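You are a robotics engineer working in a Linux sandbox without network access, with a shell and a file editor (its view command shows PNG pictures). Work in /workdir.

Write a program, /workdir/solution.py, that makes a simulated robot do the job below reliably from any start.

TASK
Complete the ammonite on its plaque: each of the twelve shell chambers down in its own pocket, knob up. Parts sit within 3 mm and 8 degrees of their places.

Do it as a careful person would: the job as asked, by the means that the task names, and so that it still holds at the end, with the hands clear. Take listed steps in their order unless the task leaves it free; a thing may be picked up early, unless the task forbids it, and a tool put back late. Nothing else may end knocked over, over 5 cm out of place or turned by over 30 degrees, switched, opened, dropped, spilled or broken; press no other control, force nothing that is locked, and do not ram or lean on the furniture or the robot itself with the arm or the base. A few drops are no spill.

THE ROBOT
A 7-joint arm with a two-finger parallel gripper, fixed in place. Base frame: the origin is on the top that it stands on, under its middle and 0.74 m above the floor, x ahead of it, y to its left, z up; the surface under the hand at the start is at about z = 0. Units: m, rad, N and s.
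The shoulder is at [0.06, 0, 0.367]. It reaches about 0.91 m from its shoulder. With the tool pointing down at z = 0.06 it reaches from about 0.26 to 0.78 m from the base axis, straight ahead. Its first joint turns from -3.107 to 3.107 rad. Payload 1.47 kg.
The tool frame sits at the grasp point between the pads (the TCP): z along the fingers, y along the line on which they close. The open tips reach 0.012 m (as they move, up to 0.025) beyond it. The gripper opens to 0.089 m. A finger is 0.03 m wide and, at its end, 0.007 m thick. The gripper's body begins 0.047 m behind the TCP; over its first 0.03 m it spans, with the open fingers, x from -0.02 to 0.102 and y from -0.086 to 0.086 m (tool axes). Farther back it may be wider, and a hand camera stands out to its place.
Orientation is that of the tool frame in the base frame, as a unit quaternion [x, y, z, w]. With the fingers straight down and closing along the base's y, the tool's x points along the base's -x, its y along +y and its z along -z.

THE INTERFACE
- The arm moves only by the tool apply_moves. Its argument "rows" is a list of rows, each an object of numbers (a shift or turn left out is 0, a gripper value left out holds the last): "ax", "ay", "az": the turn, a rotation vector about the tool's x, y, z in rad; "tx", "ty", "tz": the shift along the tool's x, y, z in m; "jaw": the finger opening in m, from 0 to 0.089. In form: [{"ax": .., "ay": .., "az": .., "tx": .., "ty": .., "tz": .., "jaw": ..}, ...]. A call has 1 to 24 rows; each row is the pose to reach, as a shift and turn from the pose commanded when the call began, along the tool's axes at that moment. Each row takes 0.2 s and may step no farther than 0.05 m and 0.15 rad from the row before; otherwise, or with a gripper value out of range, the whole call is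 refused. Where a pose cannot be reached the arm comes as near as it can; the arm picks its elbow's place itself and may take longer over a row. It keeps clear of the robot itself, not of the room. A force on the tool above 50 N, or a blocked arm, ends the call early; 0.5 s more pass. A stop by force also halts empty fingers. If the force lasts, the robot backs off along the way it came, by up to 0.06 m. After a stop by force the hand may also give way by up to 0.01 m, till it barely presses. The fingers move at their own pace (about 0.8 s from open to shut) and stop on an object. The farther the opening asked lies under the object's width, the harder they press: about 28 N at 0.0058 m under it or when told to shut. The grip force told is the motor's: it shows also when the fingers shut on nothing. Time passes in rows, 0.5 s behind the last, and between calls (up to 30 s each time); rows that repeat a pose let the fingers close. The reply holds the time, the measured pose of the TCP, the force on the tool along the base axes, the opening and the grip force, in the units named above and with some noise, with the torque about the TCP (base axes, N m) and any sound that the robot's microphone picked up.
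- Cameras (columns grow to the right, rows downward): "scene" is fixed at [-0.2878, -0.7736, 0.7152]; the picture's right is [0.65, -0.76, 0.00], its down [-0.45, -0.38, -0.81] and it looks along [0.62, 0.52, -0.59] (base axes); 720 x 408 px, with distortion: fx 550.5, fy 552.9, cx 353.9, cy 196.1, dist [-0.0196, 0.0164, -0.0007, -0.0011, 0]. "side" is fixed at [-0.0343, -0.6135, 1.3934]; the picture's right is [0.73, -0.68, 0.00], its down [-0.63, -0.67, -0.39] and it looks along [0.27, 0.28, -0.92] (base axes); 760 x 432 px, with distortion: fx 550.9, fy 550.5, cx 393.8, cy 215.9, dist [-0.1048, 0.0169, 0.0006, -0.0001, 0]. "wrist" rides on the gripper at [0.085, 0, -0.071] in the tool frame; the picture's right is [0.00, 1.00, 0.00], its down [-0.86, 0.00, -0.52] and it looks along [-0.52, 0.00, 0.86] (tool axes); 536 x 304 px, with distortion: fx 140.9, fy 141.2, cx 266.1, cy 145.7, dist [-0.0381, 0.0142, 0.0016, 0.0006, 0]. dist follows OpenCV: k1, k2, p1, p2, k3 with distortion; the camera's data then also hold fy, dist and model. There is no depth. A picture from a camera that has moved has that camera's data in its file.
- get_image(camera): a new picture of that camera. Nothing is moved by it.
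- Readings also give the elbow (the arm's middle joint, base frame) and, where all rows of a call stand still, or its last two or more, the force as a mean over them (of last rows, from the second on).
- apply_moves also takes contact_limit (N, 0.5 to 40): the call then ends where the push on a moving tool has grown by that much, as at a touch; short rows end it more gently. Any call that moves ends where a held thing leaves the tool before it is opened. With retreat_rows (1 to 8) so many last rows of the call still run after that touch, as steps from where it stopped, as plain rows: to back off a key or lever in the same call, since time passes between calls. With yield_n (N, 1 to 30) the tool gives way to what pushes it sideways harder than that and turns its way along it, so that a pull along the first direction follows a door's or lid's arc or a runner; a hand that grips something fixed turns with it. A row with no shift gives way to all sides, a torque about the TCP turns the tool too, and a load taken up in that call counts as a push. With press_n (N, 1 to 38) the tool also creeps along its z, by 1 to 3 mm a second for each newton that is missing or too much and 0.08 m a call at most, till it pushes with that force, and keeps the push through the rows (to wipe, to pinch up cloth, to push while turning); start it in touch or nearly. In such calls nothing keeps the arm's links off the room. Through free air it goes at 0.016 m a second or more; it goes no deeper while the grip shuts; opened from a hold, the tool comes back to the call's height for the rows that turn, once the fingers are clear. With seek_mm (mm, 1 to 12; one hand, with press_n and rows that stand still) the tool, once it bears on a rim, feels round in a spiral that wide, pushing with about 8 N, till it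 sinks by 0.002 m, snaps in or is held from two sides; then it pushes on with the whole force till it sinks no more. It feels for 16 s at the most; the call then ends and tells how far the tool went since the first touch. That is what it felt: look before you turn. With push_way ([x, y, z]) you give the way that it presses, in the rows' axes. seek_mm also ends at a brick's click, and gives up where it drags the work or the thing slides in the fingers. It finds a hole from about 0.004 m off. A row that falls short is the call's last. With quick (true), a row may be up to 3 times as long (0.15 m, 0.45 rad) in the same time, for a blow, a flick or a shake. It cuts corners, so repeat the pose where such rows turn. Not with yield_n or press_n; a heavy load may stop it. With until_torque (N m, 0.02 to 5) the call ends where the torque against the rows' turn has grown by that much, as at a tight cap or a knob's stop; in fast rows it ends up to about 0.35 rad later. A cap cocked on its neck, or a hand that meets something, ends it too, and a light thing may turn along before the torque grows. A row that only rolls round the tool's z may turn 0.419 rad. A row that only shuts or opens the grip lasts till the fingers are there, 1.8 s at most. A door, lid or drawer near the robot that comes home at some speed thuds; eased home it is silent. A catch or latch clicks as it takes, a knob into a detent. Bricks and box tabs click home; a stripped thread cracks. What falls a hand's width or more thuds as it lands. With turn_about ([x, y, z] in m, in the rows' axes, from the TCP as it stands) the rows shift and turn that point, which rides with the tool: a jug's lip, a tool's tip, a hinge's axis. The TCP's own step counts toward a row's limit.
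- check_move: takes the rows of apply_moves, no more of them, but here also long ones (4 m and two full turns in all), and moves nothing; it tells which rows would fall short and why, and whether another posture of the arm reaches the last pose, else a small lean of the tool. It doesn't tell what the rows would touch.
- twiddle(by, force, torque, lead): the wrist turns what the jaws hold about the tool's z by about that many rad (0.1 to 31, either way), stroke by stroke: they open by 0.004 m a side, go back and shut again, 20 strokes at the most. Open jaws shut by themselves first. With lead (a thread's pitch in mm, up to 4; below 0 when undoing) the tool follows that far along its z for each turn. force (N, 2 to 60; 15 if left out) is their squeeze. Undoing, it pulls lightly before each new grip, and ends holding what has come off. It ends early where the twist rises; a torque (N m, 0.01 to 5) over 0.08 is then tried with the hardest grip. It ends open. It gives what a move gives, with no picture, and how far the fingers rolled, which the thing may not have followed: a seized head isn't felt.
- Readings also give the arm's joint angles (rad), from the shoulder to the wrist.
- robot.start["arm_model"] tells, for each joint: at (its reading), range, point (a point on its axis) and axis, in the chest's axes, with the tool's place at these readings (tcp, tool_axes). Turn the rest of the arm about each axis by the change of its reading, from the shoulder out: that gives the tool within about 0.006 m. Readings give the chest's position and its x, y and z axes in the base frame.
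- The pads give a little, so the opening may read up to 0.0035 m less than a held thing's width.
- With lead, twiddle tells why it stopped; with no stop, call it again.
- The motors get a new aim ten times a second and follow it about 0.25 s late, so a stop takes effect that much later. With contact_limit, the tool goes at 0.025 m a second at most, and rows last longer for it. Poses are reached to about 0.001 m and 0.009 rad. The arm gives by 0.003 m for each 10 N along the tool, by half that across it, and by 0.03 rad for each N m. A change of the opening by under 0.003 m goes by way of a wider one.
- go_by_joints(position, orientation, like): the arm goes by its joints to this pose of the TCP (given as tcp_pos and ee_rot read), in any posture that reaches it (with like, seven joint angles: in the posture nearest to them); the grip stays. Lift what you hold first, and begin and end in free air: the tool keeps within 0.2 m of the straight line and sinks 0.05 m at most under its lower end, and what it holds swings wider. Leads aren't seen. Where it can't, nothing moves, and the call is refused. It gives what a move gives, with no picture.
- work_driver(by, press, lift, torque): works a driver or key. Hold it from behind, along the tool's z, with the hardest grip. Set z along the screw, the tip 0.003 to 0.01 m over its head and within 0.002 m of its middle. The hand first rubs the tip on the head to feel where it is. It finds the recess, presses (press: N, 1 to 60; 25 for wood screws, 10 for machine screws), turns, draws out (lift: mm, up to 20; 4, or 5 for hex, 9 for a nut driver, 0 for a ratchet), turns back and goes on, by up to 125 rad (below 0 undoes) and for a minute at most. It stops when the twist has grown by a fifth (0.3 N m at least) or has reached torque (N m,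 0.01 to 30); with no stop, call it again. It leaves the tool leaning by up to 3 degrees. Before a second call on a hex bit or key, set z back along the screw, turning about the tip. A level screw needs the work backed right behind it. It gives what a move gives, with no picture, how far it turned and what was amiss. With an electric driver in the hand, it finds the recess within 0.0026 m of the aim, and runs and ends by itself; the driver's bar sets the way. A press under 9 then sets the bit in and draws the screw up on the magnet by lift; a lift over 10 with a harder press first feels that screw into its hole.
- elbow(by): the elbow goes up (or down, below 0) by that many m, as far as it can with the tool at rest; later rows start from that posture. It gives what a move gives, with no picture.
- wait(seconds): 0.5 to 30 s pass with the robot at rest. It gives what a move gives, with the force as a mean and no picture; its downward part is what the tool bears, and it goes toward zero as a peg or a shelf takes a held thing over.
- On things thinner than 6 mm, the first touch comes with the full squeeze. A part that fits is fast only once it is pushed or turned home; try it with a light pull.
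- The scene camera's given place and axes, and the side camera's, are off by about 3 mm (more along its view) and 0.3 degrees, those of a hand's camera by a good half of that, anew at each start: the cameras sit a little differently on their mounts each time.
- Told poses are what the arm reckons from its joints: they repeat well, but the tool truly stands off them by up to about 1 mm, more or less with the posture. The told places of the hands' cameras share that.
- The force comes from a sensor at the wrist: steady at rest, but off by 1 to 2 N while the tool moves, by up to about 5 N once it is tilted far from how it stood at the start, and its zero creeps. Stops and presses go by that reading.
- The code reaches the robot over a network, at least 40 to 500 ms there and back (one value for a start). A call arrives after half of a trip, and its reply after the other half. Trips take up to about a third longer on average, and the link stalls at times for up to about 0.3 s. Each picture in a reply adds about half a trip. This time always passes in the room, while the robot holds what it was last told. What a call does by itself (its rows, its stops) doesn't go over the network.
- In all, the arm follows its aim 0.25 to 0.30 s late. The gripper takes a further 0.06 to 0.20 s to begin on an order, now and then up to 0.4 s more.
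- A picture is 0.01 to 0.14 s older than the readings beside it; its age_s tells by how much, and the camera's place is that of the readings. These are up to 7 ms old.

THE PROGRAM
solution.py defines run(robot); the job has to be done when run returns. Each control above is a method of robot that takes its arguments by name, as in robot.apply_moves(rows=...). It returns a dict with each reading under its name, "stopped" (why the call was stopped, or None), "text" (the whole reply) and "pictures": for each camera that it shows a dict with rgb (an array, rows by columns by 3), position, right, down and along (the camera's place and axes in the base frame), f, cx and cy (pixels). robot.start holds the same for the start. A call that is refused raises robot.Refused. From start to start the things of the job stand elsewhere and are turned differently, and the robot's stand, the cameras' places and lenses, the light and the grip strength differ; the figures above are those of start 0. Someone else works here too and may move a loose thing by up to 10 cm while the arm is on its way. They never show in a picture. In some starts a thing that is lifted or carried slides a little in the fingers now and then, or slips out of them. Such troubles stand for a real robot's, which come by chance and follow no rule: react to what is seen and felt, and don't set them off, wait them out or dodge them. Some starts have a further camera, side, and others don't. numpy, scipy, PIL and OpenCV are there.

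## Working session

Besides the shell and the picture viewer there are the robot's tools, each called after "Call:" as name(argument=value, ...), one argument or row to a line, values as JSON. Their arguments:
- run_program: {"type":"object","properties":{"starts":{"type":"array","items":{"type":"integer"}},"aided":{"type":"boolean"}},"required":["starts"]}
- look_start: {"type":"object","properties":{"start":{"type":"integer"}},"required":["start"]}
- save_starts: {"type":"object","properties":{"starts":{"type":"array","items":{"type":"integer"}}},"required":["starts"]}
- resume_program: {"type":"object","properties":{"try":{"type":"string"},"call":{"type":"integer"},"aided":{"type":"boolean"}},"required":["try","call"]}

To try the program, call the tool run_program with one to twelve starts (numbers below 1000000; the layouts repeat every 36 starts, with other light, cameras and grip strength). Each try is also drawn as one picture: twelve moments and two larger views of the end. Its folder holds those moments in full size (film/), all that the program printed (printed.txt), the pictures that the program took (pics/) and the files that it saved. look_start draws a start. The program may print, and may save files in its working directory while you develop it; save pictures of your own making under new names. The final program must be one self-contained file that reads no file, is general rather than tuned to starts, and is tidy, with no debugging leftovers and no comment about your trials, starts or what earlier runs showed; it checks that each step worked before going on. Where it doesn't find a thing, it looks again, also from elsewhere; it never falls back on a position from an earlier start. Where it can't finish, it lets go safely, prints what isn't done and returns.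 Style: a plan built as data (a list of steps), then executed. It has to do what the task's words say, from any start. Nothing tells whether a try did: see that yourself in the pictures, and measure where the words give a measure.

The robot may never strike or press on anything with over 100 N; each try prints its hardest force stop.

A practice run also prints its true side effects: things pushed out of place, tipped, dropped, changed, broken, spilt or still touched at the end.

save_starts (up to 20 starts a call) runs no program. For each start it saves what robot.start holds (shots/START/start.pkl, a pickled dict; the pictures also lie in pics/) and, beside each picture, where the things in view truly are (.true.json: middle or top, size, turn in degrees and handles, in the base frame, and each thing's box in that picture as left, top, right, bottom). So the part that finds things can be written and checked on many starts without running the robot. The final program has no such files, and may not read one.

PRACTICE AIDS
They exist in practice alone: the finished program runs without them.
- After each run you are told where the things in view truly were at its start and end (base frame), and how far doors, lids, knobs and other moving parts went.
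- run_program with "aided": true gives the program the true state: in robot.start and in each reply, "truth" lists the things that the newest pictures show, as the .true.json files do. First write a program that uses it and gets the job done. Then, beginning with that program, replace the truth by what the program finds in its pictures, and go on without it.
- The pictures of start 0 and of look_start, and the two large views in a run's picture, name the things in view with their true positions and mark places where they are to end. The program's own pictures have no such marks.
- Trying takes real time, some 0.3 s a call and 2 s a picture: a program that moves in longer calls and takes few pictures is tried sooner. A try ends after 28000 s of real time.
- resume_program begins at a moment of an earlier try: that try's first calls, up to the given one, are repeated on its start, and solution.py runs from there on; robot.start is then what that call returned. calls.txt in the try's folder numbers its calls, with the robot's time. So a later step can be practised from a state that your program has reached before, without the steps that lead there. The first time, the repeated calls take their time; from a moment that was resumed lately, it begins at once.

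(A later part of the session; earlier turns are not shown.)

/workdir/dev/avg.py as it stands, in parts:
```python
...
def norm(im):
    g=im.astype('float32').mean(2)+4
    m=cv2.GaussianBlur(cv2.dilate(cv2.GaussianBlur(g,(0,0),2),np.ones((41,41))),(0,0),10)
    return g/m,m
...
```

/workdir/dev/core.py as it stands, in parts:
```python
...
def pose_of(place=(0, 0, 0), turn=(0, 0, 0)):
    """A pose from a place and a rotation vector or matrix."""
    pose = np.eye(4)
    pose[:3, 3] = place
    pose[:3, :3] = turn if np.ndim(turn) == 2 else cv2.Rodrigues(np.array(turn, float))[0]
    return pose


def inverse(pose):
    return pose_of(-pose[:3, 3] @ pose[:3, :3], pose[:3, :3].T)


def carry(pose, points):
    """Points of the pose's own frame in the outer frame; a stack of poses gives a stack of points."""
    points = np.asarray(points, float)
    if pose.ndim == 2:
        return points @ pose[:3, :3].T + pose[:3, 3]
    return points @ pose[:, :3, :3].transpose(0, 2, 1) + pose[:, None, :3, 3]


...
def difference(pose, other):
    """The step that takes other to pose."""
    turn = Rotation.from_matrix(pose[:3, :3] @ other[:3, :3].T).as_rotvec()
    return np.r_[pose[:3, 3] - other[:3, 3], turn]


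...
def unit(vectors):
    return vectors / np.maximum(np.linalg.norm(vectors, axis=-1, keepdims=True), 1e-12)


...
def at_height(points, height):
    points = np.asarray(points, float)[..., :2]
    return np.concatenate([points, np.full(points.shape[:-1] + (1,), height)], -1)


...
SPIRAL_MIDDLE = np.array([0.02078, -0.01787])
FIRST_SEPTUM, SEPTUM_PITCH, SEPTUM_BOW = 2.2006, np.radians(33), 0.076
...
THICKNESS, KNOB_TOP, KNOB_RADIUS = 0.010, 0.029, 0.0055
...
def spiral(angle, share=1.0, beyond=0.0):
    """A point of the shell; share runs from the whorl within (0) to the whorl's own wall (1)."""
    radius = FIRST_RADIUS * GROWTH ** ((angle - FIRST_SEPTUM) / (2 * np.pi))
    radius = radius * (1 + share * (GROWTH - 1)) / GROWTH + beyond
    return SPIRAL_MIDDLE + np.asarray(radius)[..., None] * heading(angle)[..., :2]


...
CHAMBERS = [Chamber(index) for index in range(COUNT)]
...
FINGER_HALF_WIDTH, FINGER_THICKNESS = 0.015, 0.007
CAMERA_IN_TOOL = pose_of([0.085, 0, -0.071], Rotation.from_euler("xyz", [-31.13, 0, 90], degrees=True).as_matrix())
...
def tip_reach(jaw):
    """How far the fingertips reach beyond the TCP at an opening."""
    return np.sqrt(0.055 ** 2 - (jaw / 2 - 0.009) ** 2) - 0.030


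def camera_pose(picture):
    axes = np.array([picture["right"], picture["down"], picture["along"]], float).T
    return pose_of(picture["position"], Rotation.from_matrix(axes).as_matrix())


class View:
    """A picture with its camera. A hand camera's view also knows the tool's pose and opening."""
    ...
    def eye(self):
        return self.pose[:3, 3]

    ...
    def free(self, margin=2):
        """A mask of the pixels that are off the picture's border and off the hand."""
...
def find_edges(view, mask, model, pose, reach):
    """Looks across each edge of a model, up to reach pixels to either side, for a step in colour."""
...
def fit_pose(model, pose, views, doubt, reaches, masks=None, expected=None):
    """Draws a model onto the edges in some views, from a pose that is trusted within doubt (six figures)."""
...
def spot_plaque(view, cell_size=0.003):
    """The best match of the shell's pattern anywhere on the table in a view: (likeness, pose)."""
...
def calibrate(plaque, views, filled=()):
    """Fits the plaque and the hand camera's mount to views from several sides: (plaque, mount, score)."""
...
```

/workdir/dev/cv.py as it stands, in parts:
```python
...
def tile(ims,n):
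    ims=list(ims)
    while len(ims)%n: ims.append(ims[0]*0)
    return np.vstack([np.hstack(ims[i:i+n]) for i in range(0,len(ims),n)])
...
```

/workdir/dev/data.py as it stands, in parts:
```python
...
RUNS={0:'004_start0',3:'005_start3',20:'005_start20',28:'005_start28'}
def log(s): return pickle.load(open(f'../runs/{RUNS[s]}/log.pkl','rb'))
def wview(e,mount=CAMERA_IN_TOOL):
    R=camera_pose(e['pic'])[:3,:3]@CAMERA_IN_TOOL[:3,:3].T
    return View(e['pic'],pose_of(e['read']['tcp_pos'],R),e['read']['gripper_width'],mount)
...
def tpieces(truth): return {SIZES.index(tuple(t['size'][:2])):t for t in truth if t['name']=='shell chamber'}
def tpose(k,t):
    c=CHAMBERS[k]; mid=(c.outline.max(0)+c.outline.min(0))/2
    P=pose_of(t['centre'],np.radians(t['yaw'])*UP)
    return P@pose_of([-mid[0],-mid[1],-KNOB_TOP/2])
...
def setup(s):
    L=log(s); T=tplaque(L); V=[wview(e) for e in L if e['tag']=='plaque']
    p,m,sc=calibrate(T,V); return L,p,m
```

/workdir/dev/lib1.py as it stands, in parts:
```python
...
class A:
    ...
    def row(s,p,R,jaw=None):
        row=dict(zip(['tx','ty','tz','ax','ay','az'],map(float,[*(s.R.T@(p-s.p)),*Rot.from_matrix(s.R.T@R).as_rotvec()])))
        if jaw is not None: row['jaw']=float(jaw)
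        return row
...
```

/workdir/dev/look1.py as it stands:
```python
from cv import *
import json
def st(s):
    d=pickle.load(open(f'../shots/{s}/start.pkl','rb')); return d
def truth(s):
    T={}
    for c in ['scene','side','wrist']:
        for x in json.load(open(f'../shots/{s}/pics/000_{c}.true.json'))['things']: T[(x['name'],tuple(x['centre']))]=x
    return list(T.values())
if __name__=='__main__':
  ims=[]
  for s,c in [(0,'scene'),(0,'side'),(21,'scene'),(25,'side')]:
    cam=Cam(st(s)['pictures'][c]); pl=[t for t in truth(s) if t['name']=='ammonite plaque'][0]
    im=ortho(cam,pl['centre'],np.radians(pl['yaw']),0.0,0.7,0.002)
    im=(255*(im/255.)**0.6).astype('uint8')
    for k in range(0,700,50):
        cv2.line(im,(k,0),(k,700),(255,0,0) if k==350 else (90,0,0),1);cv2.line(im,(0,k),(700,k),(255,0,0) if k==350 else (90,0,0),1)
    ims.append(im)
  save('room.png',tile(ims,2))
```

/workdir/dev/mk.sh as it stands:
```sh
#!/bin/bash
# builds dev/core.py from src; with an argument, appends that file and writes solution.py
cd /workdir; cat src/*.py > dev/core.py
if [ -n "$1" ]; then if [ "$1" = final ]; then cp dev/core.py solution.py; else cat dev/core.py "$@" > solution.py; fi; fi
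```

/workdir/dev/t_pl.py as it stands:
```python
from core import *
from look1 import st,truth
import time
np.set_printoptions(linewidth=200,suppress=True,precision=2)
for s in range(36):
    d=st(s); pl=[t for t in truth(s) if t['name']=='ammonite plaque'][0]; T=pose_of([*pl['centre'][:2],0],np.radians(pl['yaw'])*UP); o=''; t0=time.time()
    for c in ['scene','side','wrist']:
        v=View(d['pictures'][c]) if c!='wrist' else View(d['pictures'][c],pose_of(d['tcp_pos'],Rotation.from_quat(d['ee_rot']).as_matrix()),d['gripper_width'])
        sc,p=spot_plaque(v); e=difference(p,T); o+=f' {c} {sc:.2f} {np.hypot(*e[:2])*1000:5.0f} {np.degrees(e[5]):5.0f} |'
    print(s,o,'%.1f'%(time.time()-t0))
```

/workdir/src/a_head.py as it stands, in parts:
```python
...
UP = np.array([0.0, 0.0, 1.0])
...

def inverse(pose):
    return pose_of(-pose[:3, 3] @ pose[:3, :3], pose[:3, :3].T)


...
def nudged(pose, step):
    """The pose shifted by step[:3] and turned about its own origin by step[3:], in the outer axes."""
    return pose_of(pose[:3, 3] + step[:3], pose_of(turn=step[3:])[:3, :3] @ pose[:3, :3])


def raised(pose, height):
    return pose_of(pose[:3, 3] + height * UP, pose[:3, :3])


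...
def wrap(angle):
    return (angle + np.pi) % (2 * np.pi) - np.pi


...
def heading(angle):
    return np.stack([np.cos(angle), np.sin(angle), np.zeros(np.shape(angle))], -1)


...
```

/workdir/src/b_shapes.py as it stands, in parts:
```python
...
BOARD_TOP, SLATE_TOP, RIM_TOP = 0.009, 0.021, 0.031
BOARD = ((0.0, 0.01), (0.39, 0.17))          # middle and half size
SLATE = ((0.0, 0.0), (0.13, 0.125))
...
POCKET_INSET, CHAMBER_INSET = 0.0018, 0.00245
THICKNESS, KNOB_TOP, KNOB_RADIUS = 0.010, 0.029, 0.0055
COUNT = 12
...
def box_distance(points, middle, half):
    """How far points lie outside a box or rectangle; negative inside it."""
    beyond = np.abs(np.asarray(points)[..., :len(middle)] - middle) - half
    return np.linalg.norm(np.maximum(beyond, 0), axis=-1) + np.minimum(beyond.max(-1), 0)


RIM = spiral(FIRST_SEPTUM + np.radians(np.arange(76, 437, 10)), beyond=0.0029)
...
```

View /workdir/view/fit20.png

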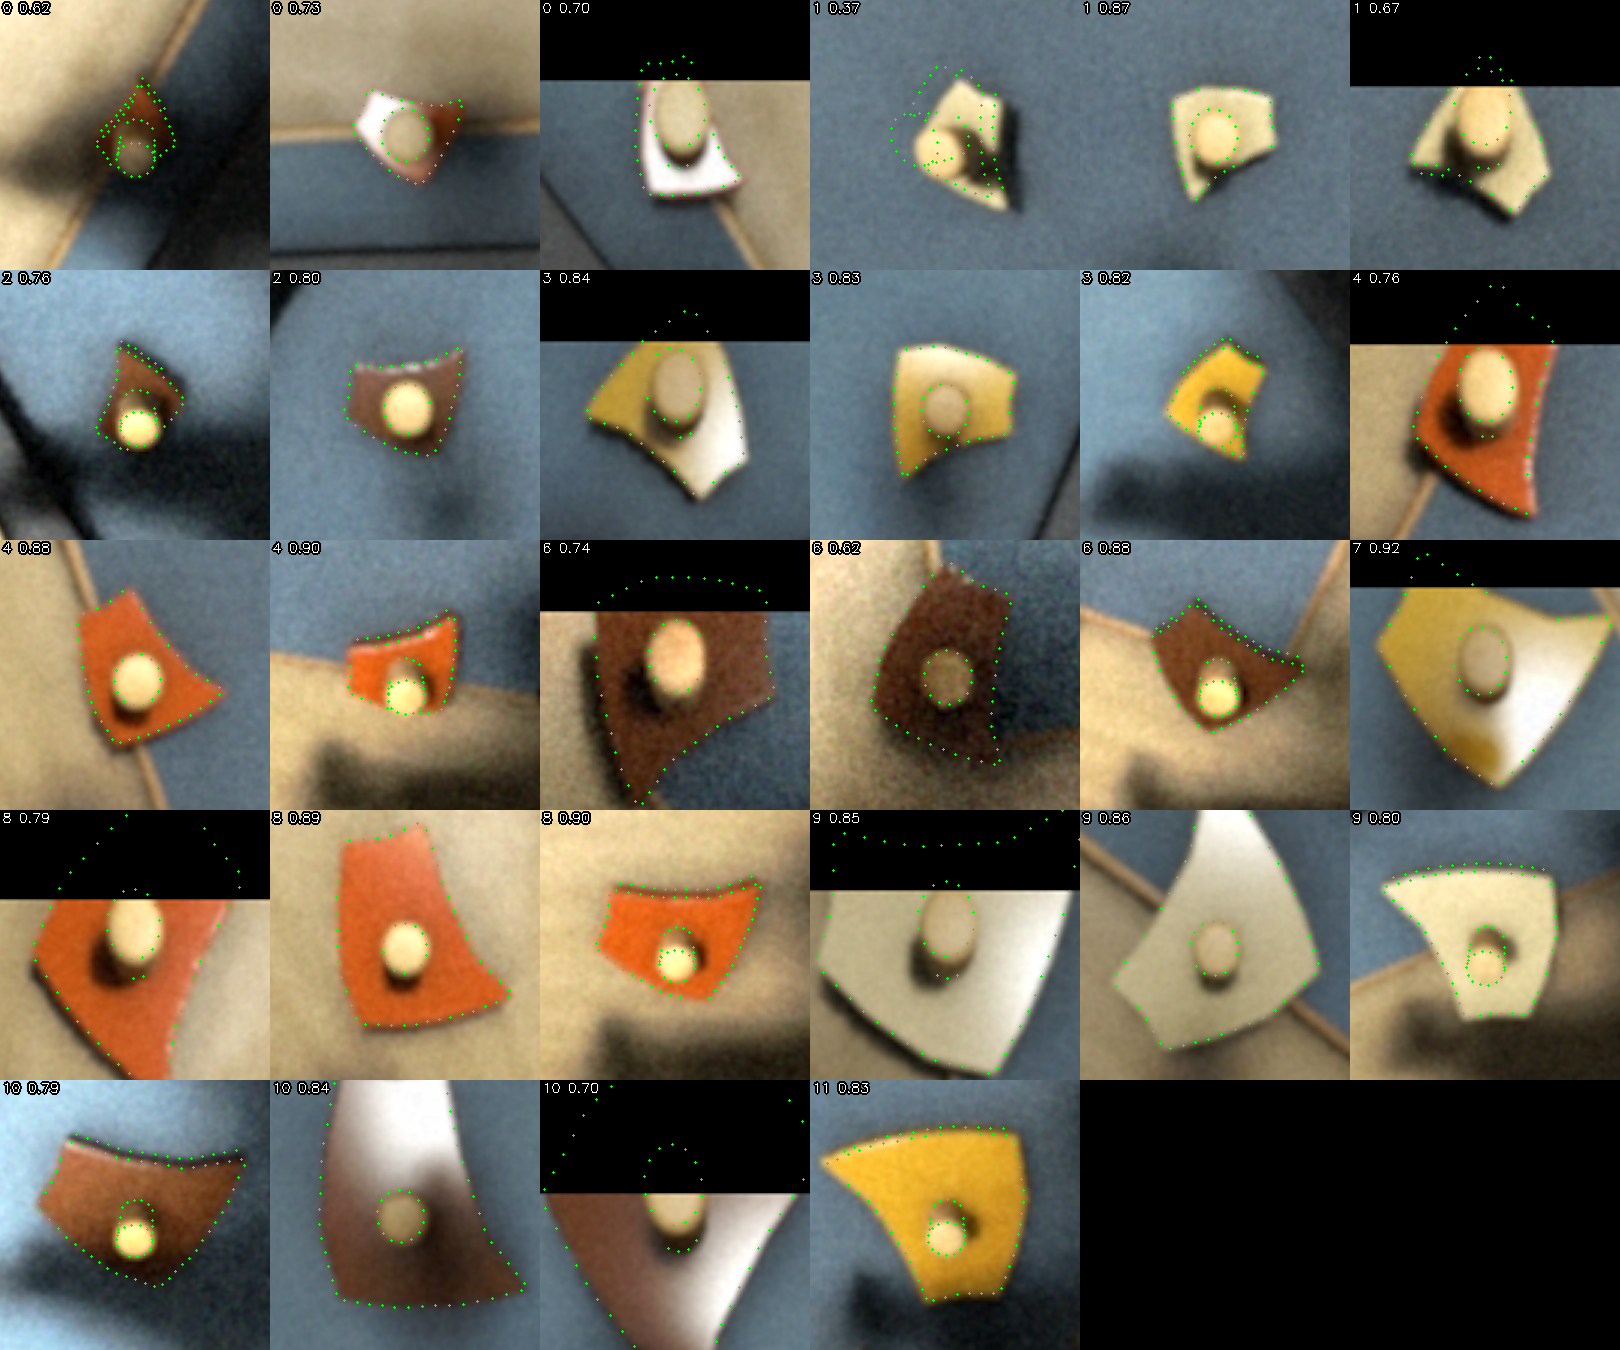

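```bash
cd /workdir/dev; cat > t_shape.py <<'E'
from data import *
import core
class Part:
    def __init__(s,c,knob): s.c,s.knob=c,knob
    def edges(s,eye):
        p,t=s.c.edges(eye); m=(np.hypot(p[:,0],p[:,1])<KNOB_RADIUS+1e-4)==s.knob
        return p[m],t[m]
out=[]
for s in (3,20,28):
    L,p,m=setup(s)
    for k in range(12):
        E=[e for e in L if e['tag']=='piece' and e['k']==k and k in tpieces(e['truth'])]
        if not E: continue
        t=tpieces(E[-1]['truth'])[k]; E=[e for e in E if tpieces(e['truth'])[k]['centre']==t['centre']]
        if t['tilt'] or len(E)<3 or (s,k)==(20,1): continue
        V=[wview(e,m) for e in E]; P=tpose(k,t); P[2,3]=0.009 if P[2,3]>0.005 else 0
        c=CHAMBERS[k]
        f=fit_pose(Part(c,False),P,V,[.005,.005,1e-5,1e-5,1e-5,.2],(4,3,2,1.5,1.5,1.5))
        # body: x,y,yaw, top z, inset, bottom z ; knob: x,y,top z, radius
        A=[];b=[];w=[];A2=[];b2=[];w2=[]
        for v in V:
            e=find_edges(v,v.free(),Part(c,False),f.pose,1.5); l=carry(inverse(f.pose),e.points); sl=e.slopes@f.pose[:3,:3]
            n=c.normals[np.linalg.norm(l[:,None,:2]-c.rim,axis=-1).argmin(1)]
            A.append(np.c_[sl[:,:2],np.cross(l,sl)[:,2],sl[:,2]*(l[:,2]>0.0099),(sl*n).sum(1)]);b.append(e.misses);w.append(e.weights/(1+(e.misses/.5)**2))
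            e=find_edges(v,v.free(),Part(c,True),f.pose,2.5); l=carry(inverse(f.pose),e.points); sl=e.slopes@f.pose[:3,:3]
            A2.append(np.c_[sl[:,:2],sl[:,2],(sl*unit(at_height(l,0))).sum(1)]);b2.append(e.misses);w2.append(e.weights*(l[:,2]>0.0289))
        def ls(A,b,w):
            A=np.concatenate(A);b=np.concatenate(b);w=w0=np.concatenate(w)
            for _ in range(5):
                x=np.linalg.lstsq(A*np.sqrt(w)[:,None],b*np.sqrt(w),rcond=None)[0]; w=w0/(1+((A@x-b)/.3)**2)
            return x*1000
        x=ls(A,b,w);y=ls(A2,b2,w2)
        rad=unit(c.seat[:2,3]-SPIRAL_MIDDLE); o=y[:2]-x[:2]
        print(s,k,'top,outset',x[3:],'knob xy',o,'rad/tan',np.array([o@rad,np.cross(np.r_[rad,0],np.r_[o,0])[2]]),'z,r',y[2:],'vs truth',difference(f.pose,P)[[0,1,5]]*1000)
        out.append(np.r_[x[3:],y[2:]])
print(np.median(out,0))
for c in CHAMBERS:
    k=c.index; d=c.seat[:2,3]-SPIRAL_MIDDLE; a=FIRST_SEPTUM+SEPTUM_PITCH*(k+.5)
    rad=unit(d); f=lambda o:np.array([o@rad,rad[0]*o[1]-rad[1]*o[0]])*1000
    print(k,'vertex mean',f(c.outline.mean(0)),'mid',f(spiral(a,.5)-c.seat[:2,3]),'midbow',f(spiral(a-SEPTUM_BOW,.5)-c.seat[:2,3]))
E
python t_shape.py
```

```text
3 6 top,outset [-1.01  0.26] knob xy [-1.2   1.06] rad/tan [-1.51  0.55] z,r [-0.64 -0.21] vs truth [-0.49  0.33 38.02]
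3 7 top,outset [ 0.03 -0.26] knob xy [-0.04 -0.28] rad/tan [-0.09 -0.27] z,r [ 0.   -0.32] vs truth [-1.43  0.17  3.41]
3 9 top,outset [ 0.1 -0.1] knob xy [ 0.05 -0.31] rad/tan [-0.29 -0.12] z,r [0.5  0.23] vs truth [-1.21  0.05  7.61]
3 10 top,outset [ 0.05 -0.06] knob xy [-0.28 -0.31] rad/tan [-0.19  0.37] z,r [-1.93 -0.27] vs truth [-0.78  0.18  0.2 ]
20 0 top,outset [-0.07 -0.04] knob xy [ 0.1  -0.05] rad/tan [-0.1  -0.03] z,r [-1.8  -0.13] vs truth [ -0.41  -0.5  -53.23]
20 3 top,outset [ 0.58 -0.1 ] knob xy [-0.04  0.44] rad/tan [-0.36 -0.26] z,r [ 0.24 -0.25] vs truth [-0.46 -0.39  1.85]
20 4 top,outset [-0.47  0.09] knob xy [ 0.53 -0.03] rad/tan [0.05 0.53] z,r [-1.34 -0.18] vs truth [ 0.15 -0.57  8.82]
20 6 top,outset [ 0.45 -0.04] knob xy [0.12 0.4 ] rad/tan [-0.03  0.42] z,r [-1.18 -0.05] vs truth [ 0.06 -0.35  8.54]
20 8 top,outset [ 0.84 -0.04] knob xy [-0.19  0.19] rad/tan [-0.    0.27] z,r [-1.49 -0.22] vs truth [-0.17 -0.01  4.63]
20 9 top,outset [ 0.09 -0.08] knob xy [-0.68 -0.62] rad/tan [-0.75  0.53] z,r [-2.06  0.09] vs truth [-0.45 -0.4  -2.88]
20 10 top,outset [-0.36  0.06] knob xy [-0.64 -0.66] rad/tan [-0.4   0.83] z,r [-0.36 -0.17] vs truth [ 0.38 -0.61 13.23]
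28 2 top,outset [ 0.54 -0.01] knob xy [ 0.15 -0.44] rad/tan [0.06 0.46] z,r [-0.89 -0.1 ] vs truth [ 0.59  0.12 17.47]
28 5 top,outset [ 0.37 -0.06] knob xy [-0.12  0.13] rad/tan [-0.17 -0.02] z,r [-0.05  0.03] vs truth [ 0.67 -0.37 -6.09]
28 6 top,outset [ 0.77 -0.08] knob xy [-0.11  0.13] rad/tan [-0.15  0.08] z,r [-1.14 -0.02] vs truth [-0.12 -0.14 11.36]
28 8 top,outset [ 0.87 -0.27] knob xy [ 0.99 -0.52] rad/tan [ 0.34 -1.06] z,r [-1.48  0.08] vs truth [-0.26 -0.05 -9.73]
28 9 top,outset [ 1.31 -0.38] knob xy [-0.14 -0.06] rad/tan [-0.09  0.13] z,r [-0.8   0.23] vs truth [0.48 0.11 1.59]
28 10 top,outset [-0.17  0.08] knob xy [-0.29  0.17] rad/tan [0.27 0.21] z,r [-1.28 -0.23] vs truth [ 0.9  0.3 -9.7]
[ 0.1  -0.06 -1.14 -0.13]
0 vertex mean [-0.67  0.8 ] mid [-0.87  1.63] midbow [-1.24 -1.34]
1 vertex mean [-0.74  0.86] mid [-0.95  1.72] midbow [-1.34 -1.46]
2 vertex mean [-0.82  0.91] mid [-1.02  1.83] midbow [-1.45 -1.6 ]
3 vertex mean [-0.9   0.97] mid [-1.11  1.94] midbow [-1.56 -1.75]
4 vertex mean [-0.99  1.03] mid [-1.2   2.05] midbow [-1.69 -1.91]
5 vertex mean [-1.08  1.1 ] mid [-1.29  2.18] midbow [-1.83 -2.08]
6 vertex mean [-1.19  1.17] mid [-1.4   2.32] midbow [-1.97 -2.26]
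7 vertex mean [-1.29  1.25] mid [-1.51  2.46] midbow [-2.13 -2.46]
8 vertex mean [-1.41  1.33] mid [-1.63  2.62] midbow [-2.3  -2.67]
9 vertex mean [-1.54  1.42] mid [-1.76  2.79] midbow [-2.48 -2.89]
10 vertex mean [-1.67  1.52] mid [-1.9   2.97] midbow [-2.67 -3.14]
11 vertex mean [-1.82  1.62] mid [-2.05  3.16] midbow [-2.88 -3.4 ]
```

```bash
cd /workdir/dev; python - <<'E'
import re
s=open('t_pl.py').read()
s=s.replace("pl=[t for t in truth(s) if t['name']=='ammonite plaque'][0]","pl=([t for t in truth(s) if t['name']=='ammonite plaque']+[dict(centre=[.285,-.2],yaw=-90)])[0]")
s=s.replace("for c in ['scene','side','wrist']:","for c in [c for c in ['scene','side','wrist'] if c in d['pictures']]:")
s=s.replace("print(s,o,","print(s,pl['centre'][:2],pl['yaw'],d['tcp_pos'],round(d['joint angles'][6],1),d['chest position'][2],o,")
open('t_pl.py','w').write(s)
E
python t_pl.py
```

```text
0 [0.285, -0.2] -90.0 [0.4585, -0.2018, 0.31] 2.7 0.3669  scene 0.77     2     2 | side 0.81     1     2 | wrist 0.50     2    -2 | 1.5
1 [0.285, -0.2] -90.0 [0.2077, -0.4875, 0.3424] 1.9 0.3671  scene 0.77     3    -2 | side 0.78     1     2 | wrist 0.77     4     2 | 1.8
2 [0.285, -0.2] -90.0 [0.415, -0.3235, 0.2664] 2.4 0.3669  scene 0.78     7     2 | side 0.78     2     2 | wrist 0.62     2    -2 | 1.5
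3 [0.285, -0.2] -90.0 [0.3902, 0.007, 0.3491] -2.4 0.3669  scene 0.77     4     2 | side 0.78     5     2 | wrist 0.74     4    -2 | 1.4
4 [0.285, -0.15] -90.0 [0.4529, 0.0962, 0.2882] -2.4 0.3669  scene 0.77     3     2 | side 0.48     4     2 | wrist 0.48     4    -2 | 1.4
5 [0.285, -0.2] -90 [-0.0548, -0.5101, 0.2842] 1.3 0.367  scene 0.78     6    -2 | side 0.78     2     2 | wrist 0.44     4     2 | 2.2
6 [0.285, -0.2] -90.0 [0.4433, -0.1342, 0.2907] 2.1 0.367  scene 0.77     5     2 | side 0.79     6    -2 | wrist 0.54     2    -2 | 2.3
7 [0.285, -0.25] -90.0 [0.2414, -0.4749, 0.2697] 1.9 0.367  scene 0.77    11    -2 | side 0.54     7    -2 | wrist 0.77     3    -2 | 2.3
8 [0.285, -0.3] -90.0 [0.25, -0.3354, 0.3238] 2.1 0.3669  scene 0.75     3     2 | side 0.44     3    -2 | wrist 0.77     3     2 | 1.6
9 [0.285, -0.3] -90.0 [0.3276, -0.2908, 0.2532] 2.3 0.367  scene 0.79     6     2 | side 0.37     3     2 | wrist 0.77     1     2 | 1.6
10 [0.285, -0.35] -90.0 [0.3023, -0.2187, 0.2917] 2.4 0.3669  scene 0.76     6    -2 | side 0.79     4     2 | wrist 0.75     1     2 | 1.6
11 [0.285, -0.25] -90.0 [0.4093, -0.2152, 0.3397] 2.5 0.3671  scene 0.78     4     2 | side 0.79     6     2 | wrist 0.68     2    -2 | 2.0
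12 [0.285, -0.15] -90.0 [0.2624, -0.3456, 0.3281] 2.1 0.3672  scene 0.76     4     2 | side 0.77     6    -2 | wrist 0.79     5     2 | 1.9
13 [0.285, -0.3] -90.0 [0.4975, -0.1946, 0.282] 2.7 0.3669  scene 0.78     3     2 | side 0.77     2    -2 | wrist 0.28     4     2 | 2.1
14 [0.285, -0.25] -90.0 [0.2962, -0.2436, 0.3569] 2.3 0.3671  scene 0.75     4     2 | side 0.65     7     2 | wrist 0.77     2    -2 | 2.1
15 [0.285, -0.3] -90.0 [0.4868, -0.2098, 0.2919] 2.7 0.367  scene 0.77     4     2 | side 0.82     7     2 | wrist 0.33     3     2 | 2.0
16 [0.285, -0.25] -90.0 [0.4912, -0.2095, 0.3009] 2.7 0.3671  scene 0.79     4     2 | side 0.80     1     2 | wrist 0.33     5     2 | 2.0
17 [0.285, -0.2] -90.0 [0.2348, -0.3319, 0.2692] 2.0 0.3669  scene 0.71     2     2 | side 0.42     1    -2 | wrist 0.78     1     2 | 2.0
18 [0.285, -0.3] -90.0 [0.4487, -0.114, 0.2813] 2.1 0.3668  scene 0.79     4     2 | side 0.78     4    -2 | wrist 0.49     2    -2 | 2.0
19 [0.285, -0.25] -90.0 [0.0113, -0.5091, 0.2564] 1.5 0.3667  scene 0.79     1     2 | side 0.80     4     2 | wrist 0.45     6     2 | 2.0
20 [0.285, -0.35] -90.0 [0.333, -0.1665, 0.2587] 2.4 0.367  scene 0.76     4     2 | side 0.58     1     2 | wrist 0.77     1     2 | 2.0
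21 [0.35, 0.285] 0.0 [0.4807, 0.2322, 0.2783] -2.6 0.3669  scene 0.81     3     0 | side 0.40     4     0 | wrist 0.60     3     0 | 2.0
22 [0.285, -0.2] -90.0 [0.0085, -0.3694, 0.2721] 1.4 0.367  scene 0.77     8     2 | side 0.79     6     2 | wrist 0.49     4     2 | 2.0
23 [0.285, -0.25] -90.0 [0.3002, -0.4191, 0.276] 2.1 0.367  scene 0.74    11    -2 | side 0.25   821   126 | wrist 0.78     2     2 | 2.1
24 [0.25, 0.285] 0.0 [0.2061, 0.3512, 0.3117] -2.0 0.3672  scene 0.79     5     0 | side 0.26   912  -168 | wrist 0.81     1     0 | 2.0
25 [0.45, -0.285] 180.0 [0.4574, -0.0701, 0.2645] 2.2 0.3669  scene 0.82     5     0 | side 0.84     6     0 | wrist 0.82     3     0 | 1.9
26 [0.285, -0.2] -90.0 [0.0572, -0.3553, 0.2787] 1.5 0.3668  scene 0.77    10     2 | side 0.78     4     2 | wrist 0.59     4     2 | 1.9
27 [0.285, -0.15] -90.0 [0.402, -0.2291, 0.3566] 2.5 0.367  scene 0.76    10     2 | side 0.29    11    -2 | wrist 0.73     4     2 | 1.4
28 [0.35, 0.285] 0.0 [0.2309, 0.3356, 0.3506] -2.1 0.3672  scene 0.84     4     0 | side 0.43     4     0 | wrist 0.81     0     0 | 2.0
29 [0.285, -0.2] -90.0 [0.3052, -0.2587, 0.3123] 2.3 0.367  scene 0.75    11     2 | side 0.25   504  -178 | wrist 0.78     1    -2 | 2.0
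30 [0.285, -0.25] -90.0 [0.2328, -0.2757, 0.3042] 2.1 0.367  scene 0.75     4     2 | side 0.49     4    -2 | wrist 0.77     2     2 | 2.3
31 [0.378, 0.025] -45.0 [0.3982, -0.2361, 0.3533] 2.5 0.367  scene 0.80    13     1 | side 0.83     5     1 | wrist 0.80     2     1 | 2.3
32 [0.285, -0.35] -90.0 [-0.0333, -0.5076, 0.2662] 1.4 0.367  scene 0.75    10     2 | side 0.78     2     2 | wrist 0.46     6     2 | 2.2
33 [0.285, -0.35] -90.0 [0.2649, -0.2938, 0.3088] 2.2 0.3669  scene 0.78     6     2 | side 0.30     2     2 | wrist 0.76     2     2 | 2.3
34 [0.449, -0.046] -45.0 [0.4224, -0.2254, 0.3546] 2.6 0.3669  scene 0.78    12     1 | side 0.49     4     1 | wrist 0.80     4     1 | 2.0
35 [0.285, -0.25] -90.0 [0.4356, -0.1253, 0.2907] 2.7 0.3668  scene 0.79     6     2 | side 0.81     7     2 | wrist 0.57     1    -2 | 2.0
```

```bash
cd /workdir/dev; python - <<'E'
from data import *
for s in RUNS:
    L=log(s); D=[]
    for e in L:
        if e['cam']!='wrist': continue
        v=wview(e); R=pose_of(e['read']['tcp_pos'],Rotation.from_quat(e['read']['ee_rot']).as_matrix())
        D.append(np.r_[R[:3,:3].T@difference(v.tool,R)[3:],difference(R,pose_of(*e['cmd'])), e['pic'].get('age_s',0)/1000])
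    D=np.array(D)*1000; print(s,D.mean(0),D.std(0))
print({k:v for k,v in L[5]['pic'].items() if k!='rgb'})
from look1 import st,truth
print(st(0)['arm_model'])
for s in (0,3,21,31):
    print([t for t in truth(s) if t['name'] not in('shell chamber',)])
E
```

```text
Traceback (most recent call last):
  File "<stdin>", line 7, in <module>
KeyError: 'cmd'
```

```bash
cd /workdir/dev; python - <<'E'
from data import *
for s in (3,20,28):
    L=log(s); D=[]
    for e in L:
        if e['cam']!='wrist': continue
        v=wview(e); R=pose_of(e['read']['tcp_pos'],Rotation.from_quat(e['read']['ee_rot']).as_matrix())
        D.append(np.r_[R[:3,:3].T@difference(v.tool,R)[3:],difference(R,pose_of(*e['cmd'])), e['pic'].get('age_s',0)/1000])
    D=np.array(D)*1000; print(s,D.mean(0),D.std(0))
print({k:v for k,v in L[5]['pic'].items() if k!='rgb'})
from look1 import st,truth
print(st(0)['arm_model'])
for s in (0,3,21,31):
    print([t for t in truth(s) if t['name'] not in('shell chamber',)])
E
```

```text
3 [ 0.74  0.37 -0.68 -0.22 -0.23 -0.34  0.05  1.37 -0.06  0.03] [1.1  1.47 1.09 0.33 0.31 0.36 3.13 1.77 2.66 0.01]
20 [ 0.25 -0.18 -0.97 -0.23 -0.4  -0.05 -0.4   0.29  0.69  0.03] [0.74 0.65 0.78 0.33 0.24 0.26 2.14 1.91 2.5  0.01]
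28 [ 0.39 -0.29  0.24 -0.07  0.16  0.02 -0.28  0.76  1.33  0.03] [0.73 0.73 0.73 0.33 0.32 0.3  2.54 2.45 2.25 0.01]
{'position': array([0.34, 0.26, 0.17]), 'right': array([-0.94,  0.33, -0.  ]), 'down': array([0.28, 0.81, 0.52]), 'along': array([ 0.17,  0.49, -0.86]), 'f': 140.9, 'cx': 266.1, 'cy': 145.7, 'fy': 141.2, 'dist': array([-0.04,  0.01,  0.  ,  0.  ,  0.  ]), 'model': 'radial', 'age_s': 0.03}
{'at': [-0.53669, -0.05725, 0.06632, 2.15601, 0.00471, 1.04301, 2.66878], 'range': [[-3.05433, 3.05433], [-2.02458, 2.05949], [-3.05433, 3.05433], [-0.05236, 3.15905], [-3.05433, 3.05433], [-1.65806, 3.10669], [-3.05433, 3.05433]], 'point': [[0.06, 0.0, 0.0], [0.06, 0.0, 0.0], [0.0456, 0.0086, 0.2926], [0.0923, -0.0152, 0.2955], [0.3907, -0.1674, 0.1899], [0.3907, -0.1674, 0.1899], [0.4583, -0.2019, 0.0929]], 'axis': [[0.0, 0.0, 1.0], [0.5113, 0.8594, 0.0], [-0.0491, 0.0292, 0.9984], [0.4533, 0.8913, -0.0038], [0.769, -0.3933, -0.5039], [0.4554, 0.8903, 0.0003], [-0.0001, 0.0004, -1.0]], 'slides': [False, False, False, False, False, False, False], 'tcp': [0.4583, -0.2019, -0.0569], 'tool_axes': [[-1.0, 0.0, 0.0001], [0.0, 1.0, 0.0004], [-0.0001, 0.0004, -1.0]]}
[{'name': 'ammonite plaque', 'centre': [0.285, -0.2, 0.02], 'size': [0.26, 0.25, 0.022], 'yaw': -90.0, 'tilt': 0, 'foot_top_z': [0.009, 0.031], 'box': [194, -14, 340, 81]}, {'name': 'fossil project board', 'centre': [0.295, -0.2, 0.005], 'size': [0.78, 0.34, 0.009], 'yaw': -90.0, 'tilt': 0, 'foot_top_z': [0.0, 0.009], 'box': [42, -27, 495, 103]}]
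[{'name': 'ammonite plaque', 'centre': [0.285, -0.2, 0.02], 'size': [0.26, 0.25, 0.022], 'yaw': -90.0, 'tilt': 0, 'foot_top_z': [0.009, 0.031], 'box': [91, -19, 240, 105]}, {'name': 'fossil project board', 'centre': [0.295, -0.2, 0.005], 'size': [0.78, 0.34, 0.009], 'yaw': -90.0, 'tilt': 0, 'foot_top_z': [0.0, 0.009], 'box': [-84, -54, 356, 121]}]
[{'name': 'ammonite plaque', 'centre': [0.35, 0.285, 0.02], 'size': [0.26, 0.25, 0.022], 'yaw': 0.0, 'tilt': 0, 'foot_top_z': [0.009, 0.031], 'box': [219, -15, 374, 105]}, {'name': 'fossil project board', 'centre': [0.35, 0.295, 0.005], 'size': [0.78, 0.34, 0.009], 'yaw': 0.0, 'tilt': 0, 'foot_top_z': [0.0, 0.009], 'box': [201, -16, 403, 181]}]
[{'name': 'ammonite plaque', 'centre': [0.378, 0.025, 0.02], 'size': [0.26, 0.25, 0.022], 'yaw': -45.0, 'tilt': 0, 'foot_top_z': [0.009, 0.031], 'box': [294, -2, 428, 147]}, {'name': 'fossil project board', 'centre': [0.385, 0.032, 0.005], 'size': [0.78, 0.34, 0.009], 'yaw': -45.0, 'tilt': 0, 'foot_top_z': [0.0, 0.009], 'box': [229, -55, 618, 195]}]
```

```bash
cd /workdir; cat > src/e_room.py <<'E'


# ---------------------------------------------------------------- keeping clear

FIRST_AXIS = np.array([0.06, 0.0, 0.0])
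SHOULDER = np.array([0.06, 0.0, 0.367])
OPEN = 0.089
OVER_THINGS = 0.056                           # nothing loose or seated stands higher than this
PLATE = ((0.0, 0.04, 0.085), (0.138, 0.172, 0.015))
POSTS = (((0.0, 0.0), 0.11, 0.07), ((0.06, 0.0), 0.065, 0.45), ((-0.10, 0.17), 0.045, 2.0))     # place, radius, height
BACK_WALL = ((0.0, 0.87, 0.0), (2.0, 0.5, 0.33))
LAUNDRY = ((-0.74, 0.0, 0.0), (0.3, 0.4, 0.065))


def hand_balls(jaw):
    """The hand as balls in the tool's frame: x, y, z and radius."""
    tip, inner = tip_reach(jaw), jaw / 2
    finger = [(inner, tip), (inner + FINGER_THICKNESS, tip), (inner, tip - 0.012), (inner + FINGER_THICKNESS, tip - 0.01),
              (inner + 0.012, tip - 0.016), (inner + 0.012, tip - 0.03)]
    balls = [(x, side * y, z, 0) for x in np.linspace(-1, 1, 5) * FINGER_HALF_WIDTH for y, z in finger for side in (1, -1)]
    for side in (1, -1):
        balls += [(0, side * (inner + 0.012), -0.03, 0.018), (0, side * (inner + 0.025), -0.055, 0.024),
                  (0, side * 0.03, -0.07, 0.03), (0, side * 0.025, -0.12, 0.042)]
    balls += [(0.092, 0, -0.082, 0.025), (0.06, 0, -0.11, 0.02), (-0.045, 0, -0.095, 0.032),
              (0, 0, -0.19, 0.055), (0, 0, -0.26, 0.06)]
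    return np.array(balls)


def cylinder_distance(points, radius, bottom, top):
    radial = np.stack([np.hypot(points[..., 0], points[..., 1]), points[..., 2]], -1)
    return box_distance(radial, (0, (bottom + top) / 2), (radius, (top - bottom) / 2))


class Room:
    """Where things are, as far as is known."""

    def __init__(self, plaque):
        self.plaque = plaque
        self.loose = {}         # chamber's index: pose
        self.seated = set()

    def seat(self, index):
        return self.plaque @ CHAMBERS[index].seat

    def headroom(self, points):
        """How far points are from the table, the board and the plaque."""
        local = carry(inverse(self.plaque), points)
        blocks = [box_distance(local, (*middle, 0), (*half, top)) for (middle, half), top in ((BOARD, BOARD_TOP), (SLATE, SLATE_TOP))]
        shell = cylinder_distance(local, np.linalg.norm(RIM, axis=1).max(), 0, RIM_TOP)
        return np.min(blocks + [shell, local[..., 2]], axis=0)

    def clearance(self, tools, balls, but=None, floor=0.0):
        """For each pose of a stack, the least gap between balls that ride on the tool and the room."""
        points = carry(tools, balls[:, :3])
        local = carry(inverse(self.plaque), points)
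        gaps = [self.headroom(points), points[..., 2] - floor, box_distance(points, *PLATE) - 0.003,
                box_distance(local, *BACK_WALL), box_distance(local, *LAUNDRY) + 0.005]
        gaps += [cylinder_distance(points - at_height(place, 0), radius, 0, top) for place, radius, top in POSTS]
        if floor < OVER_THINGS:
            for index, pose in {**self.loose, **{index: self.seat(index) for index in self.seated}}.items():
                if index != but and np.linalg.norm(tools[:, :3, 3] - pose[:3, 3], axis=1).min() < 0.25:
                    own = carry(inverse(pose), points)
                    gaps.append(cylinder_distance(own, KNOB_RADIUS + 0.001, 0, KNOB_TOP))
                    if index in self.loose:
                        gaps.append(cylinder_distance(own, CHAMBERS[index].radius, 0, THICKNESS))
        return (np.min(gaps, axis=0) - balls[:, 3]).min(1)


# ---------------------------------------------------------------- moving the arm

POINTING_DOWN = np.diag([-1.0, 1.0, -1.0])
ROW_SHIFT, ROW_TURN, CALL_ROWS = 0.035, 0.12, 24


def polar(tools, twist_near=np.pi):
    """A stack of tool poses as seen from the first joint: radius, bearing, height, lean (two figures) and twist."""
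    offset = tools[:, :3, 3] - FIRST_AXIS
    bearing = np.arctan2(offset[:, 1], offset[:, 0])
    turn = Rotation.from_rotvec(-bearing[:, None] * UP) * Rotation.from_matrix(tools[:, :3, :3] @ POINTING_DOWN)
    back = turn.apply(UP)
    lean = unit(np.cross(UP, back)) * np.arccos(np.clip(back[:, 2:], -1, 1))
    twist = (Rotation.from_rotvec(-lean) * turn).as_rotvec()[:, 2]
    return np.c_[np.hypot(*offset.T[:2]), bearing, offset[:, 2], lean[:, :2], twist_near + wrap(twist - twist_near)]


def from_polar(figures):
    radius, bearing, height, _, _, twist = figures.T
    turn = (Rotation.from_rotvec(bearing[:, None] * UP) * Rotation.from_rotvec(at_height(figures[:, 3:5], 0))
            * Rotation.from_rotvec(twist[:, None] * UP))
    return stack_of(FIRST_AXIS + radius[:, None] * heading(bearing) + height[:, None] * UP, turn.as_matrix() @ POINTING_DOWN)


def within_reach(tools):
    """A quick guess at which poses of a stack the arm can take."""
    wrist = carry(tools, [(0, 0, -0.25)])[:, 0]
    return ((np.hypot(*(wrist - FIRST_AXIS).T[:2]) > 0.18) & (np.linalg.norm(wrist - SHOULDER, axis=1) < 0.7)
            & (np.abs(polar(tools)[:, 5] - np.pi) < np.pi - 0.3))


def sweep(stations):
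    """Poses through polar stations, each within a row's step of the one before."""
    figures = []
    for start, end in zip(stations, stations[1:]):
        change = np.abs(end - start)
        shift = np.linalg.norm([change[0], change[1] * max(start[0], end[0]), change[2]])
        turn = np.hypot(*change[3:5]) + change[1] + change[5]
        if max(shift, turn) > 1e-4:
            figures.append(np.linspace(start, end, 1 + int(np.ceil(max(shift / ROW_SHIFT, turn / ROW_TURN))))[1:])
    return from_polar(np.concatenate(figures or [stations[-1:]]))


def find_route(room, balls, start, goal):
    """Poses from polar figures to a goal, high enough to pass over the things; None if there is no way."""
    end = polar(goal[None])[0]
    for (near, far), height in itertools.product(((0, 1), (0.28, 0.48), (0.35, 0.42)), (0, 0.12, 0.16, 0.22)):
        high = np.maximum([start, end], [0, -9, height, -9, -9, -9])
        wide = np.c_[np.clip(high[:, 0], near, far), high[:, 1:]]
        poses = sweep([start, high[0], *wide, high[1], end])
        slack = min(0, room.clearance(from_polar(start[None]), balls, floor=OVER_THINGS)[0])
        if room.clearance(poses, balls, floor=OVER_THINGS).min() >= slack:
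            return poses
    return None


class Trouble(Exception):
    """A step did not work out."""


class Arm:
    """The robot, with its latest readings."""

    def __init__(self, robot):
        self.robot, self.mount = robot, CAMERA_IN_TOOL
        self.note(robot.start)

    def note(self, reading):
        self.reading = reading
        self.tool = pose_of(reading["tcp_pos"], Rotation.from_quat(reading["ee_rot"]).as_matrix())
        self.jaw = reading["gripper_width"]

    def stance(self):
        """The tool's polar figures, with the twist that the wrist really has."""
        joints = self.reading["joint angles"]
        return polar(self.tool[None], np.pi - joints[6] - joints[4] * np.cos(joints[5]))[0]

    def rows(self, poses, jaw=None):
        steps = inverse(self.tool) @ np.asarray(poses)
        figures = np.c_[steps[:, :3, 3], Rotation.from_matrix(steps[:, :3, :3]).as_rotvec()]
        grip = {} if jaw is None else {"jaw": float(jaw)}
        return [{**dict(zip(("tx", "ty", "tz", "ax", "ay", "az"), row.tolist())), **grip} for row in figures]

    def can_follow(self, poses):
        every = -(-len(poses) // CALL_ROWS)
        try:
            return "every row is in reach" in self.robot.check_move(rows=self.rows(poses[::-every][::-1]))["text"]
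        except self.robot.Refused:
            return False

    def follow(self, poses, jaw=None, **options):
        """Moves through poses and says whether the tool got to the last one."""
        for first in range(0, len(poses), CALL_ROWS):
            part = poses[first:first + CALL_ROWS]
            self.note(self.robot.apply_moves(rows=self.rows(part, jaw), **options))
            miss = difference(part[-1], self.tool)
            if self.reading["stopped"] or np.linalg.norm(miss[:3]) > 0.008 or np.linalg.norm(miss[3:]) > 0.025:
                return False
        return True

    def line(self, goal, step=0.02, rest=0, **options):
        """Moves straight to a goal and rests there for some rows."""
        change = difference(goal, self.tool)
        count = 1 + int(max(np.linalg.norm(change[:3]) / step, np.linalg.norm(change[3:]) / 0.08))
        shares = np.r_[np.arange(1, count + 1) / count, np.ones(rest)]
        return self.follow([nudged(self.tool, share * change) for share in shares], **options)

    def set_jaw(self, jaw):
        self.follow([self.tool] * 2, jaw)

    def view_of(self, picture):
        """A hand camera's picture as a view; its axes tell the tool's turn more finely than the readings do."""
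        self.tool = pose_of(self.tool[:3, 3], camera_pose(picture)[:3, :3] @ CAMERA_IN_TOOL[:3, :3].T)
        return View(picture, self.tool, self.jaw, self.mount)

    def look(self, camera="wrist"):
        picture = self.robot.get_image(camera=camera)["pictures"][camera]
        return self.view_of(picture) if camera == "wrist" else View(picture)

    def travel(self, room, goal, jaw=None, load=None):
        """Goes to a goal by a clear route, with a load of balls if any; says whether there was one."""
        balls = np.concatenate([hand_balls(self.jaw), hand_balls(jaw or self.jaw)] + ([] if load is None else [load]))
        poses = find_route(room, balls, self.stance(), goal)
        if poses is None or not self.can_follow(poses):
            return False
        if not self.follow([*poses, goal], jaw):
            raise Trouble(f"the arm did not get through: {self.reading['stopped'] or 'it fell short'}")
        return True

    def look_at(self, room, target, depth, aheads, unlike=()):
        """A view of a target from the handiest free place that differs from some earlier views; None if there is none."""
        _, bearing, *_ = polar(pose_of(target)[None])[0]
        options = np.array(list(itertools.product((0, 0.3, 0.6, 0.85, -0.35), np.radians(np.arange(25, 340, 15)),
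                                                  aheads, (1, 1.2, 1.45))))
        lean, twist, ahead, scale = options.T
        zero = np.zeros(len(options))
        tools = from_polar(np.c_[zero, zero + bearing, zero, zero, lean, twist])
        sight = np.einsum("nij,nj->ni", tools[:, :3, :3], np.c_[-ahead, zero, zero + depth] * scale[:, None])
        tools[:, :3, 3] = target - sight - tools[:, :3, :3] @ CAMERA_IN_TOOL[:3, 3]
        good = within_reach(tools) & (room.clearance(tools, hand_balls(OPEN), floor=OVER_THINGS) > 0.004)
        good &= ~behind_robot(target - sight, target)
        for view in unlike:
            good &= (np.linalg.norm(unit(sight) - unit(target - view.eye), axis=1) > 0.38) | (
                np.linalg.norm(tools[:, :3, 0] - view.tool[:3, 0], axis=1) > 1.2)
        cost = 4 * np.abs(lean) + 5 * (scale - 1) + 0.3 * np.abs(polar(tools)[:, 5] - self.stance()[5]) + ahead
        for choice in np.flatnonzero(good)[np.argsort(cost[good])][:36:3]:
            if self.travel(room, tools[choice], OPEN):
                return self.look()
        return None


def behind_robot(eyes, targets):
    """Whether the robot's base is in the line of sight."""
    points = targets + np.multiply.outer(np.linspace(0, 1, 16), eyes - targets)
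    gaps = [box_distance(points, *PLATE)]
    gaps += [cylinder_distance(points - at_height(place, 0), radius, 0, top) for place, radius, top in POSTS]
    return np.min(gaps, axis=(0, 1)) < 0.012
E
python - <<'E'
s=open('/workdir/src/a_head.py').read()
s=s.replace('''def inverse(pose):
    return pose_of(-pose[:3, 3] @ pose[:3, :3], pose[:3, :3].T)
''','''def stack_of(places, turns):
    """A stack of poses from places and rotation matrices."""
    poses = np.tile(np.eye(4), (len(turns), 1, 1))
    poses[:, :3, 3], poses[:, :3, :3] = places, turns
    return poses


def inverse(pose):
    return np.linalg.inv(pose)
''')
s=s.replace('''def raised(pose, height):
    return pose_of(pose[:3, 3] + height * UP, pose[:3, :3])
''','''def raised(pose, height):
    return pose_of(height * UP) @ pose
''')
open('/workdir/src/a_head.py','w').write(s)
s=open('/workdir/src/b_shapes.py').read()
s=s.replace("THICKNESS, KNOB_TOP, KNOB_RADIUS = 0.010, 0.029, 0.0055","THICKNESS, KNOB_TOP, KNOB_RADIUS = 0.010, 0.0282, 0.0054")
open('/workdir/src/b_shapes.py','w').write(s)
E
cat > dev/rec.py <<'E'


import pickle as _pickle, traceback as _tb, time as _time
np.set_printoptions(linewidth=200, suppress=True, precision=2)
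class _Rec:
    def __init__(s, r):
        s._r = r; s.start = r.start; s.Refused = r.Refused; s.log = [('start', {}, r.start)]; s.truth = r.start.get('truth')
    def __getattr__(s, name):
        def call(**kw):
            try: out = getattr(s._r, name)(**kw)
            except s.Refused as e:
                s.log.append((name, kw, str(e))); print('REFUSED', name, e); raise
            s.log.append((name, kw, out))
            if out.get('truth'): s.truth = out['truth']
            if name == 'check_move' and 'every row is in reach' not in out['text']: print('  [%d] check:' % (len(s.log)-1), out['text'][:260].replace('\n', ' '))
            if name == 'apply_moves' and out['stopped']: print('  [%d] stopped:' % (len(s.log)-1), out['stopped'], out['wrist_force'])
            return out
        return call
_run = run
def run(robot):
    r = _Rec(robot); t = _time.process_time()
    try: _run(r)
    except Exception: print(_tb.format_exc())
    finally:
        print('calls', len(r.log), 'cpu %.0f' % (_time.process_time() - t))
        _pickle.dump(r.log, open('log.pkl', 'wb'))
E
cat > dev/x_survey.py <<'E'


def run(robot):
    arm = Arm(robot)
    likeness, plaque = spot_plaque(View(robot.start['pictures']['scene']))
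    room = Room(plaque); views = []; out = dict(survey=[], close=[])
    for _ in range(3):
        v = arm.look_at(room, at_height(plaque[:3, 3], RIM_TOP), 0.15, (0.085,), views)
        print('plaque view', None if v is None else arm.stance())
        if v: views.append(v)
    room.plaque, arm.mount, score = calibrate(plaque, views)
    print(score, room.plaque[:3, 3], difference(arm.mount, CAMERA_IN_TOOL) * 1000)
    out['plaque'] = room.plaque; out['mount'] = arm.mount
    for x, y in [(-.11,.13),(-.33,.13),(-.33,-.15),(-.11,-.17),(.11,-.17),(.33,-.15),(.33,.13),(.11,.13)]:
        v = arm.look_at(room, carry(room.plaque, [x, y, 0.02]), 0.22, (0.07,))
        print(x, y, None if v is None else arm.stance())
        if v: out['survey'].append((len(robot.log) - 1, arm.tool, arm.jaw))
    T = {}
    for n, kw, r in robot.log:
        for t in (r.get('truth') or []) if isinstance(r, dict) else []:
            if t['name'] == 'shell chamber': T[tuple(t['size'])] = t
    order = sorted(T, key=lambda k: -np.arctan2(*carry(inverse(room.plaque), T[k]['centre'])[:2]))
    for k in order:
        views = []
        for aheads in ((0.025,), (0.08,)):
            T.update({tuple(t['size']): t for t in robot.truth if t['name'] == 'shell chamber'})
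            v = arm.look_at(room, at_height(T[k]['centre'], 0.02), 0.135, aheads, views)
            print(T[k]['centre'], None if v is None else arm.stance())
            if v: views.append(v); out['close'].append((len(robot.log) - 1, arm.tool, arm.jaw, k))
    _pickle.dump(out, open('out.pkl', 'wb'))
E
dev/mk.sh dev/x_survey.py dev/rec.py; python -c "import solution"
```

```text
(no output)
```

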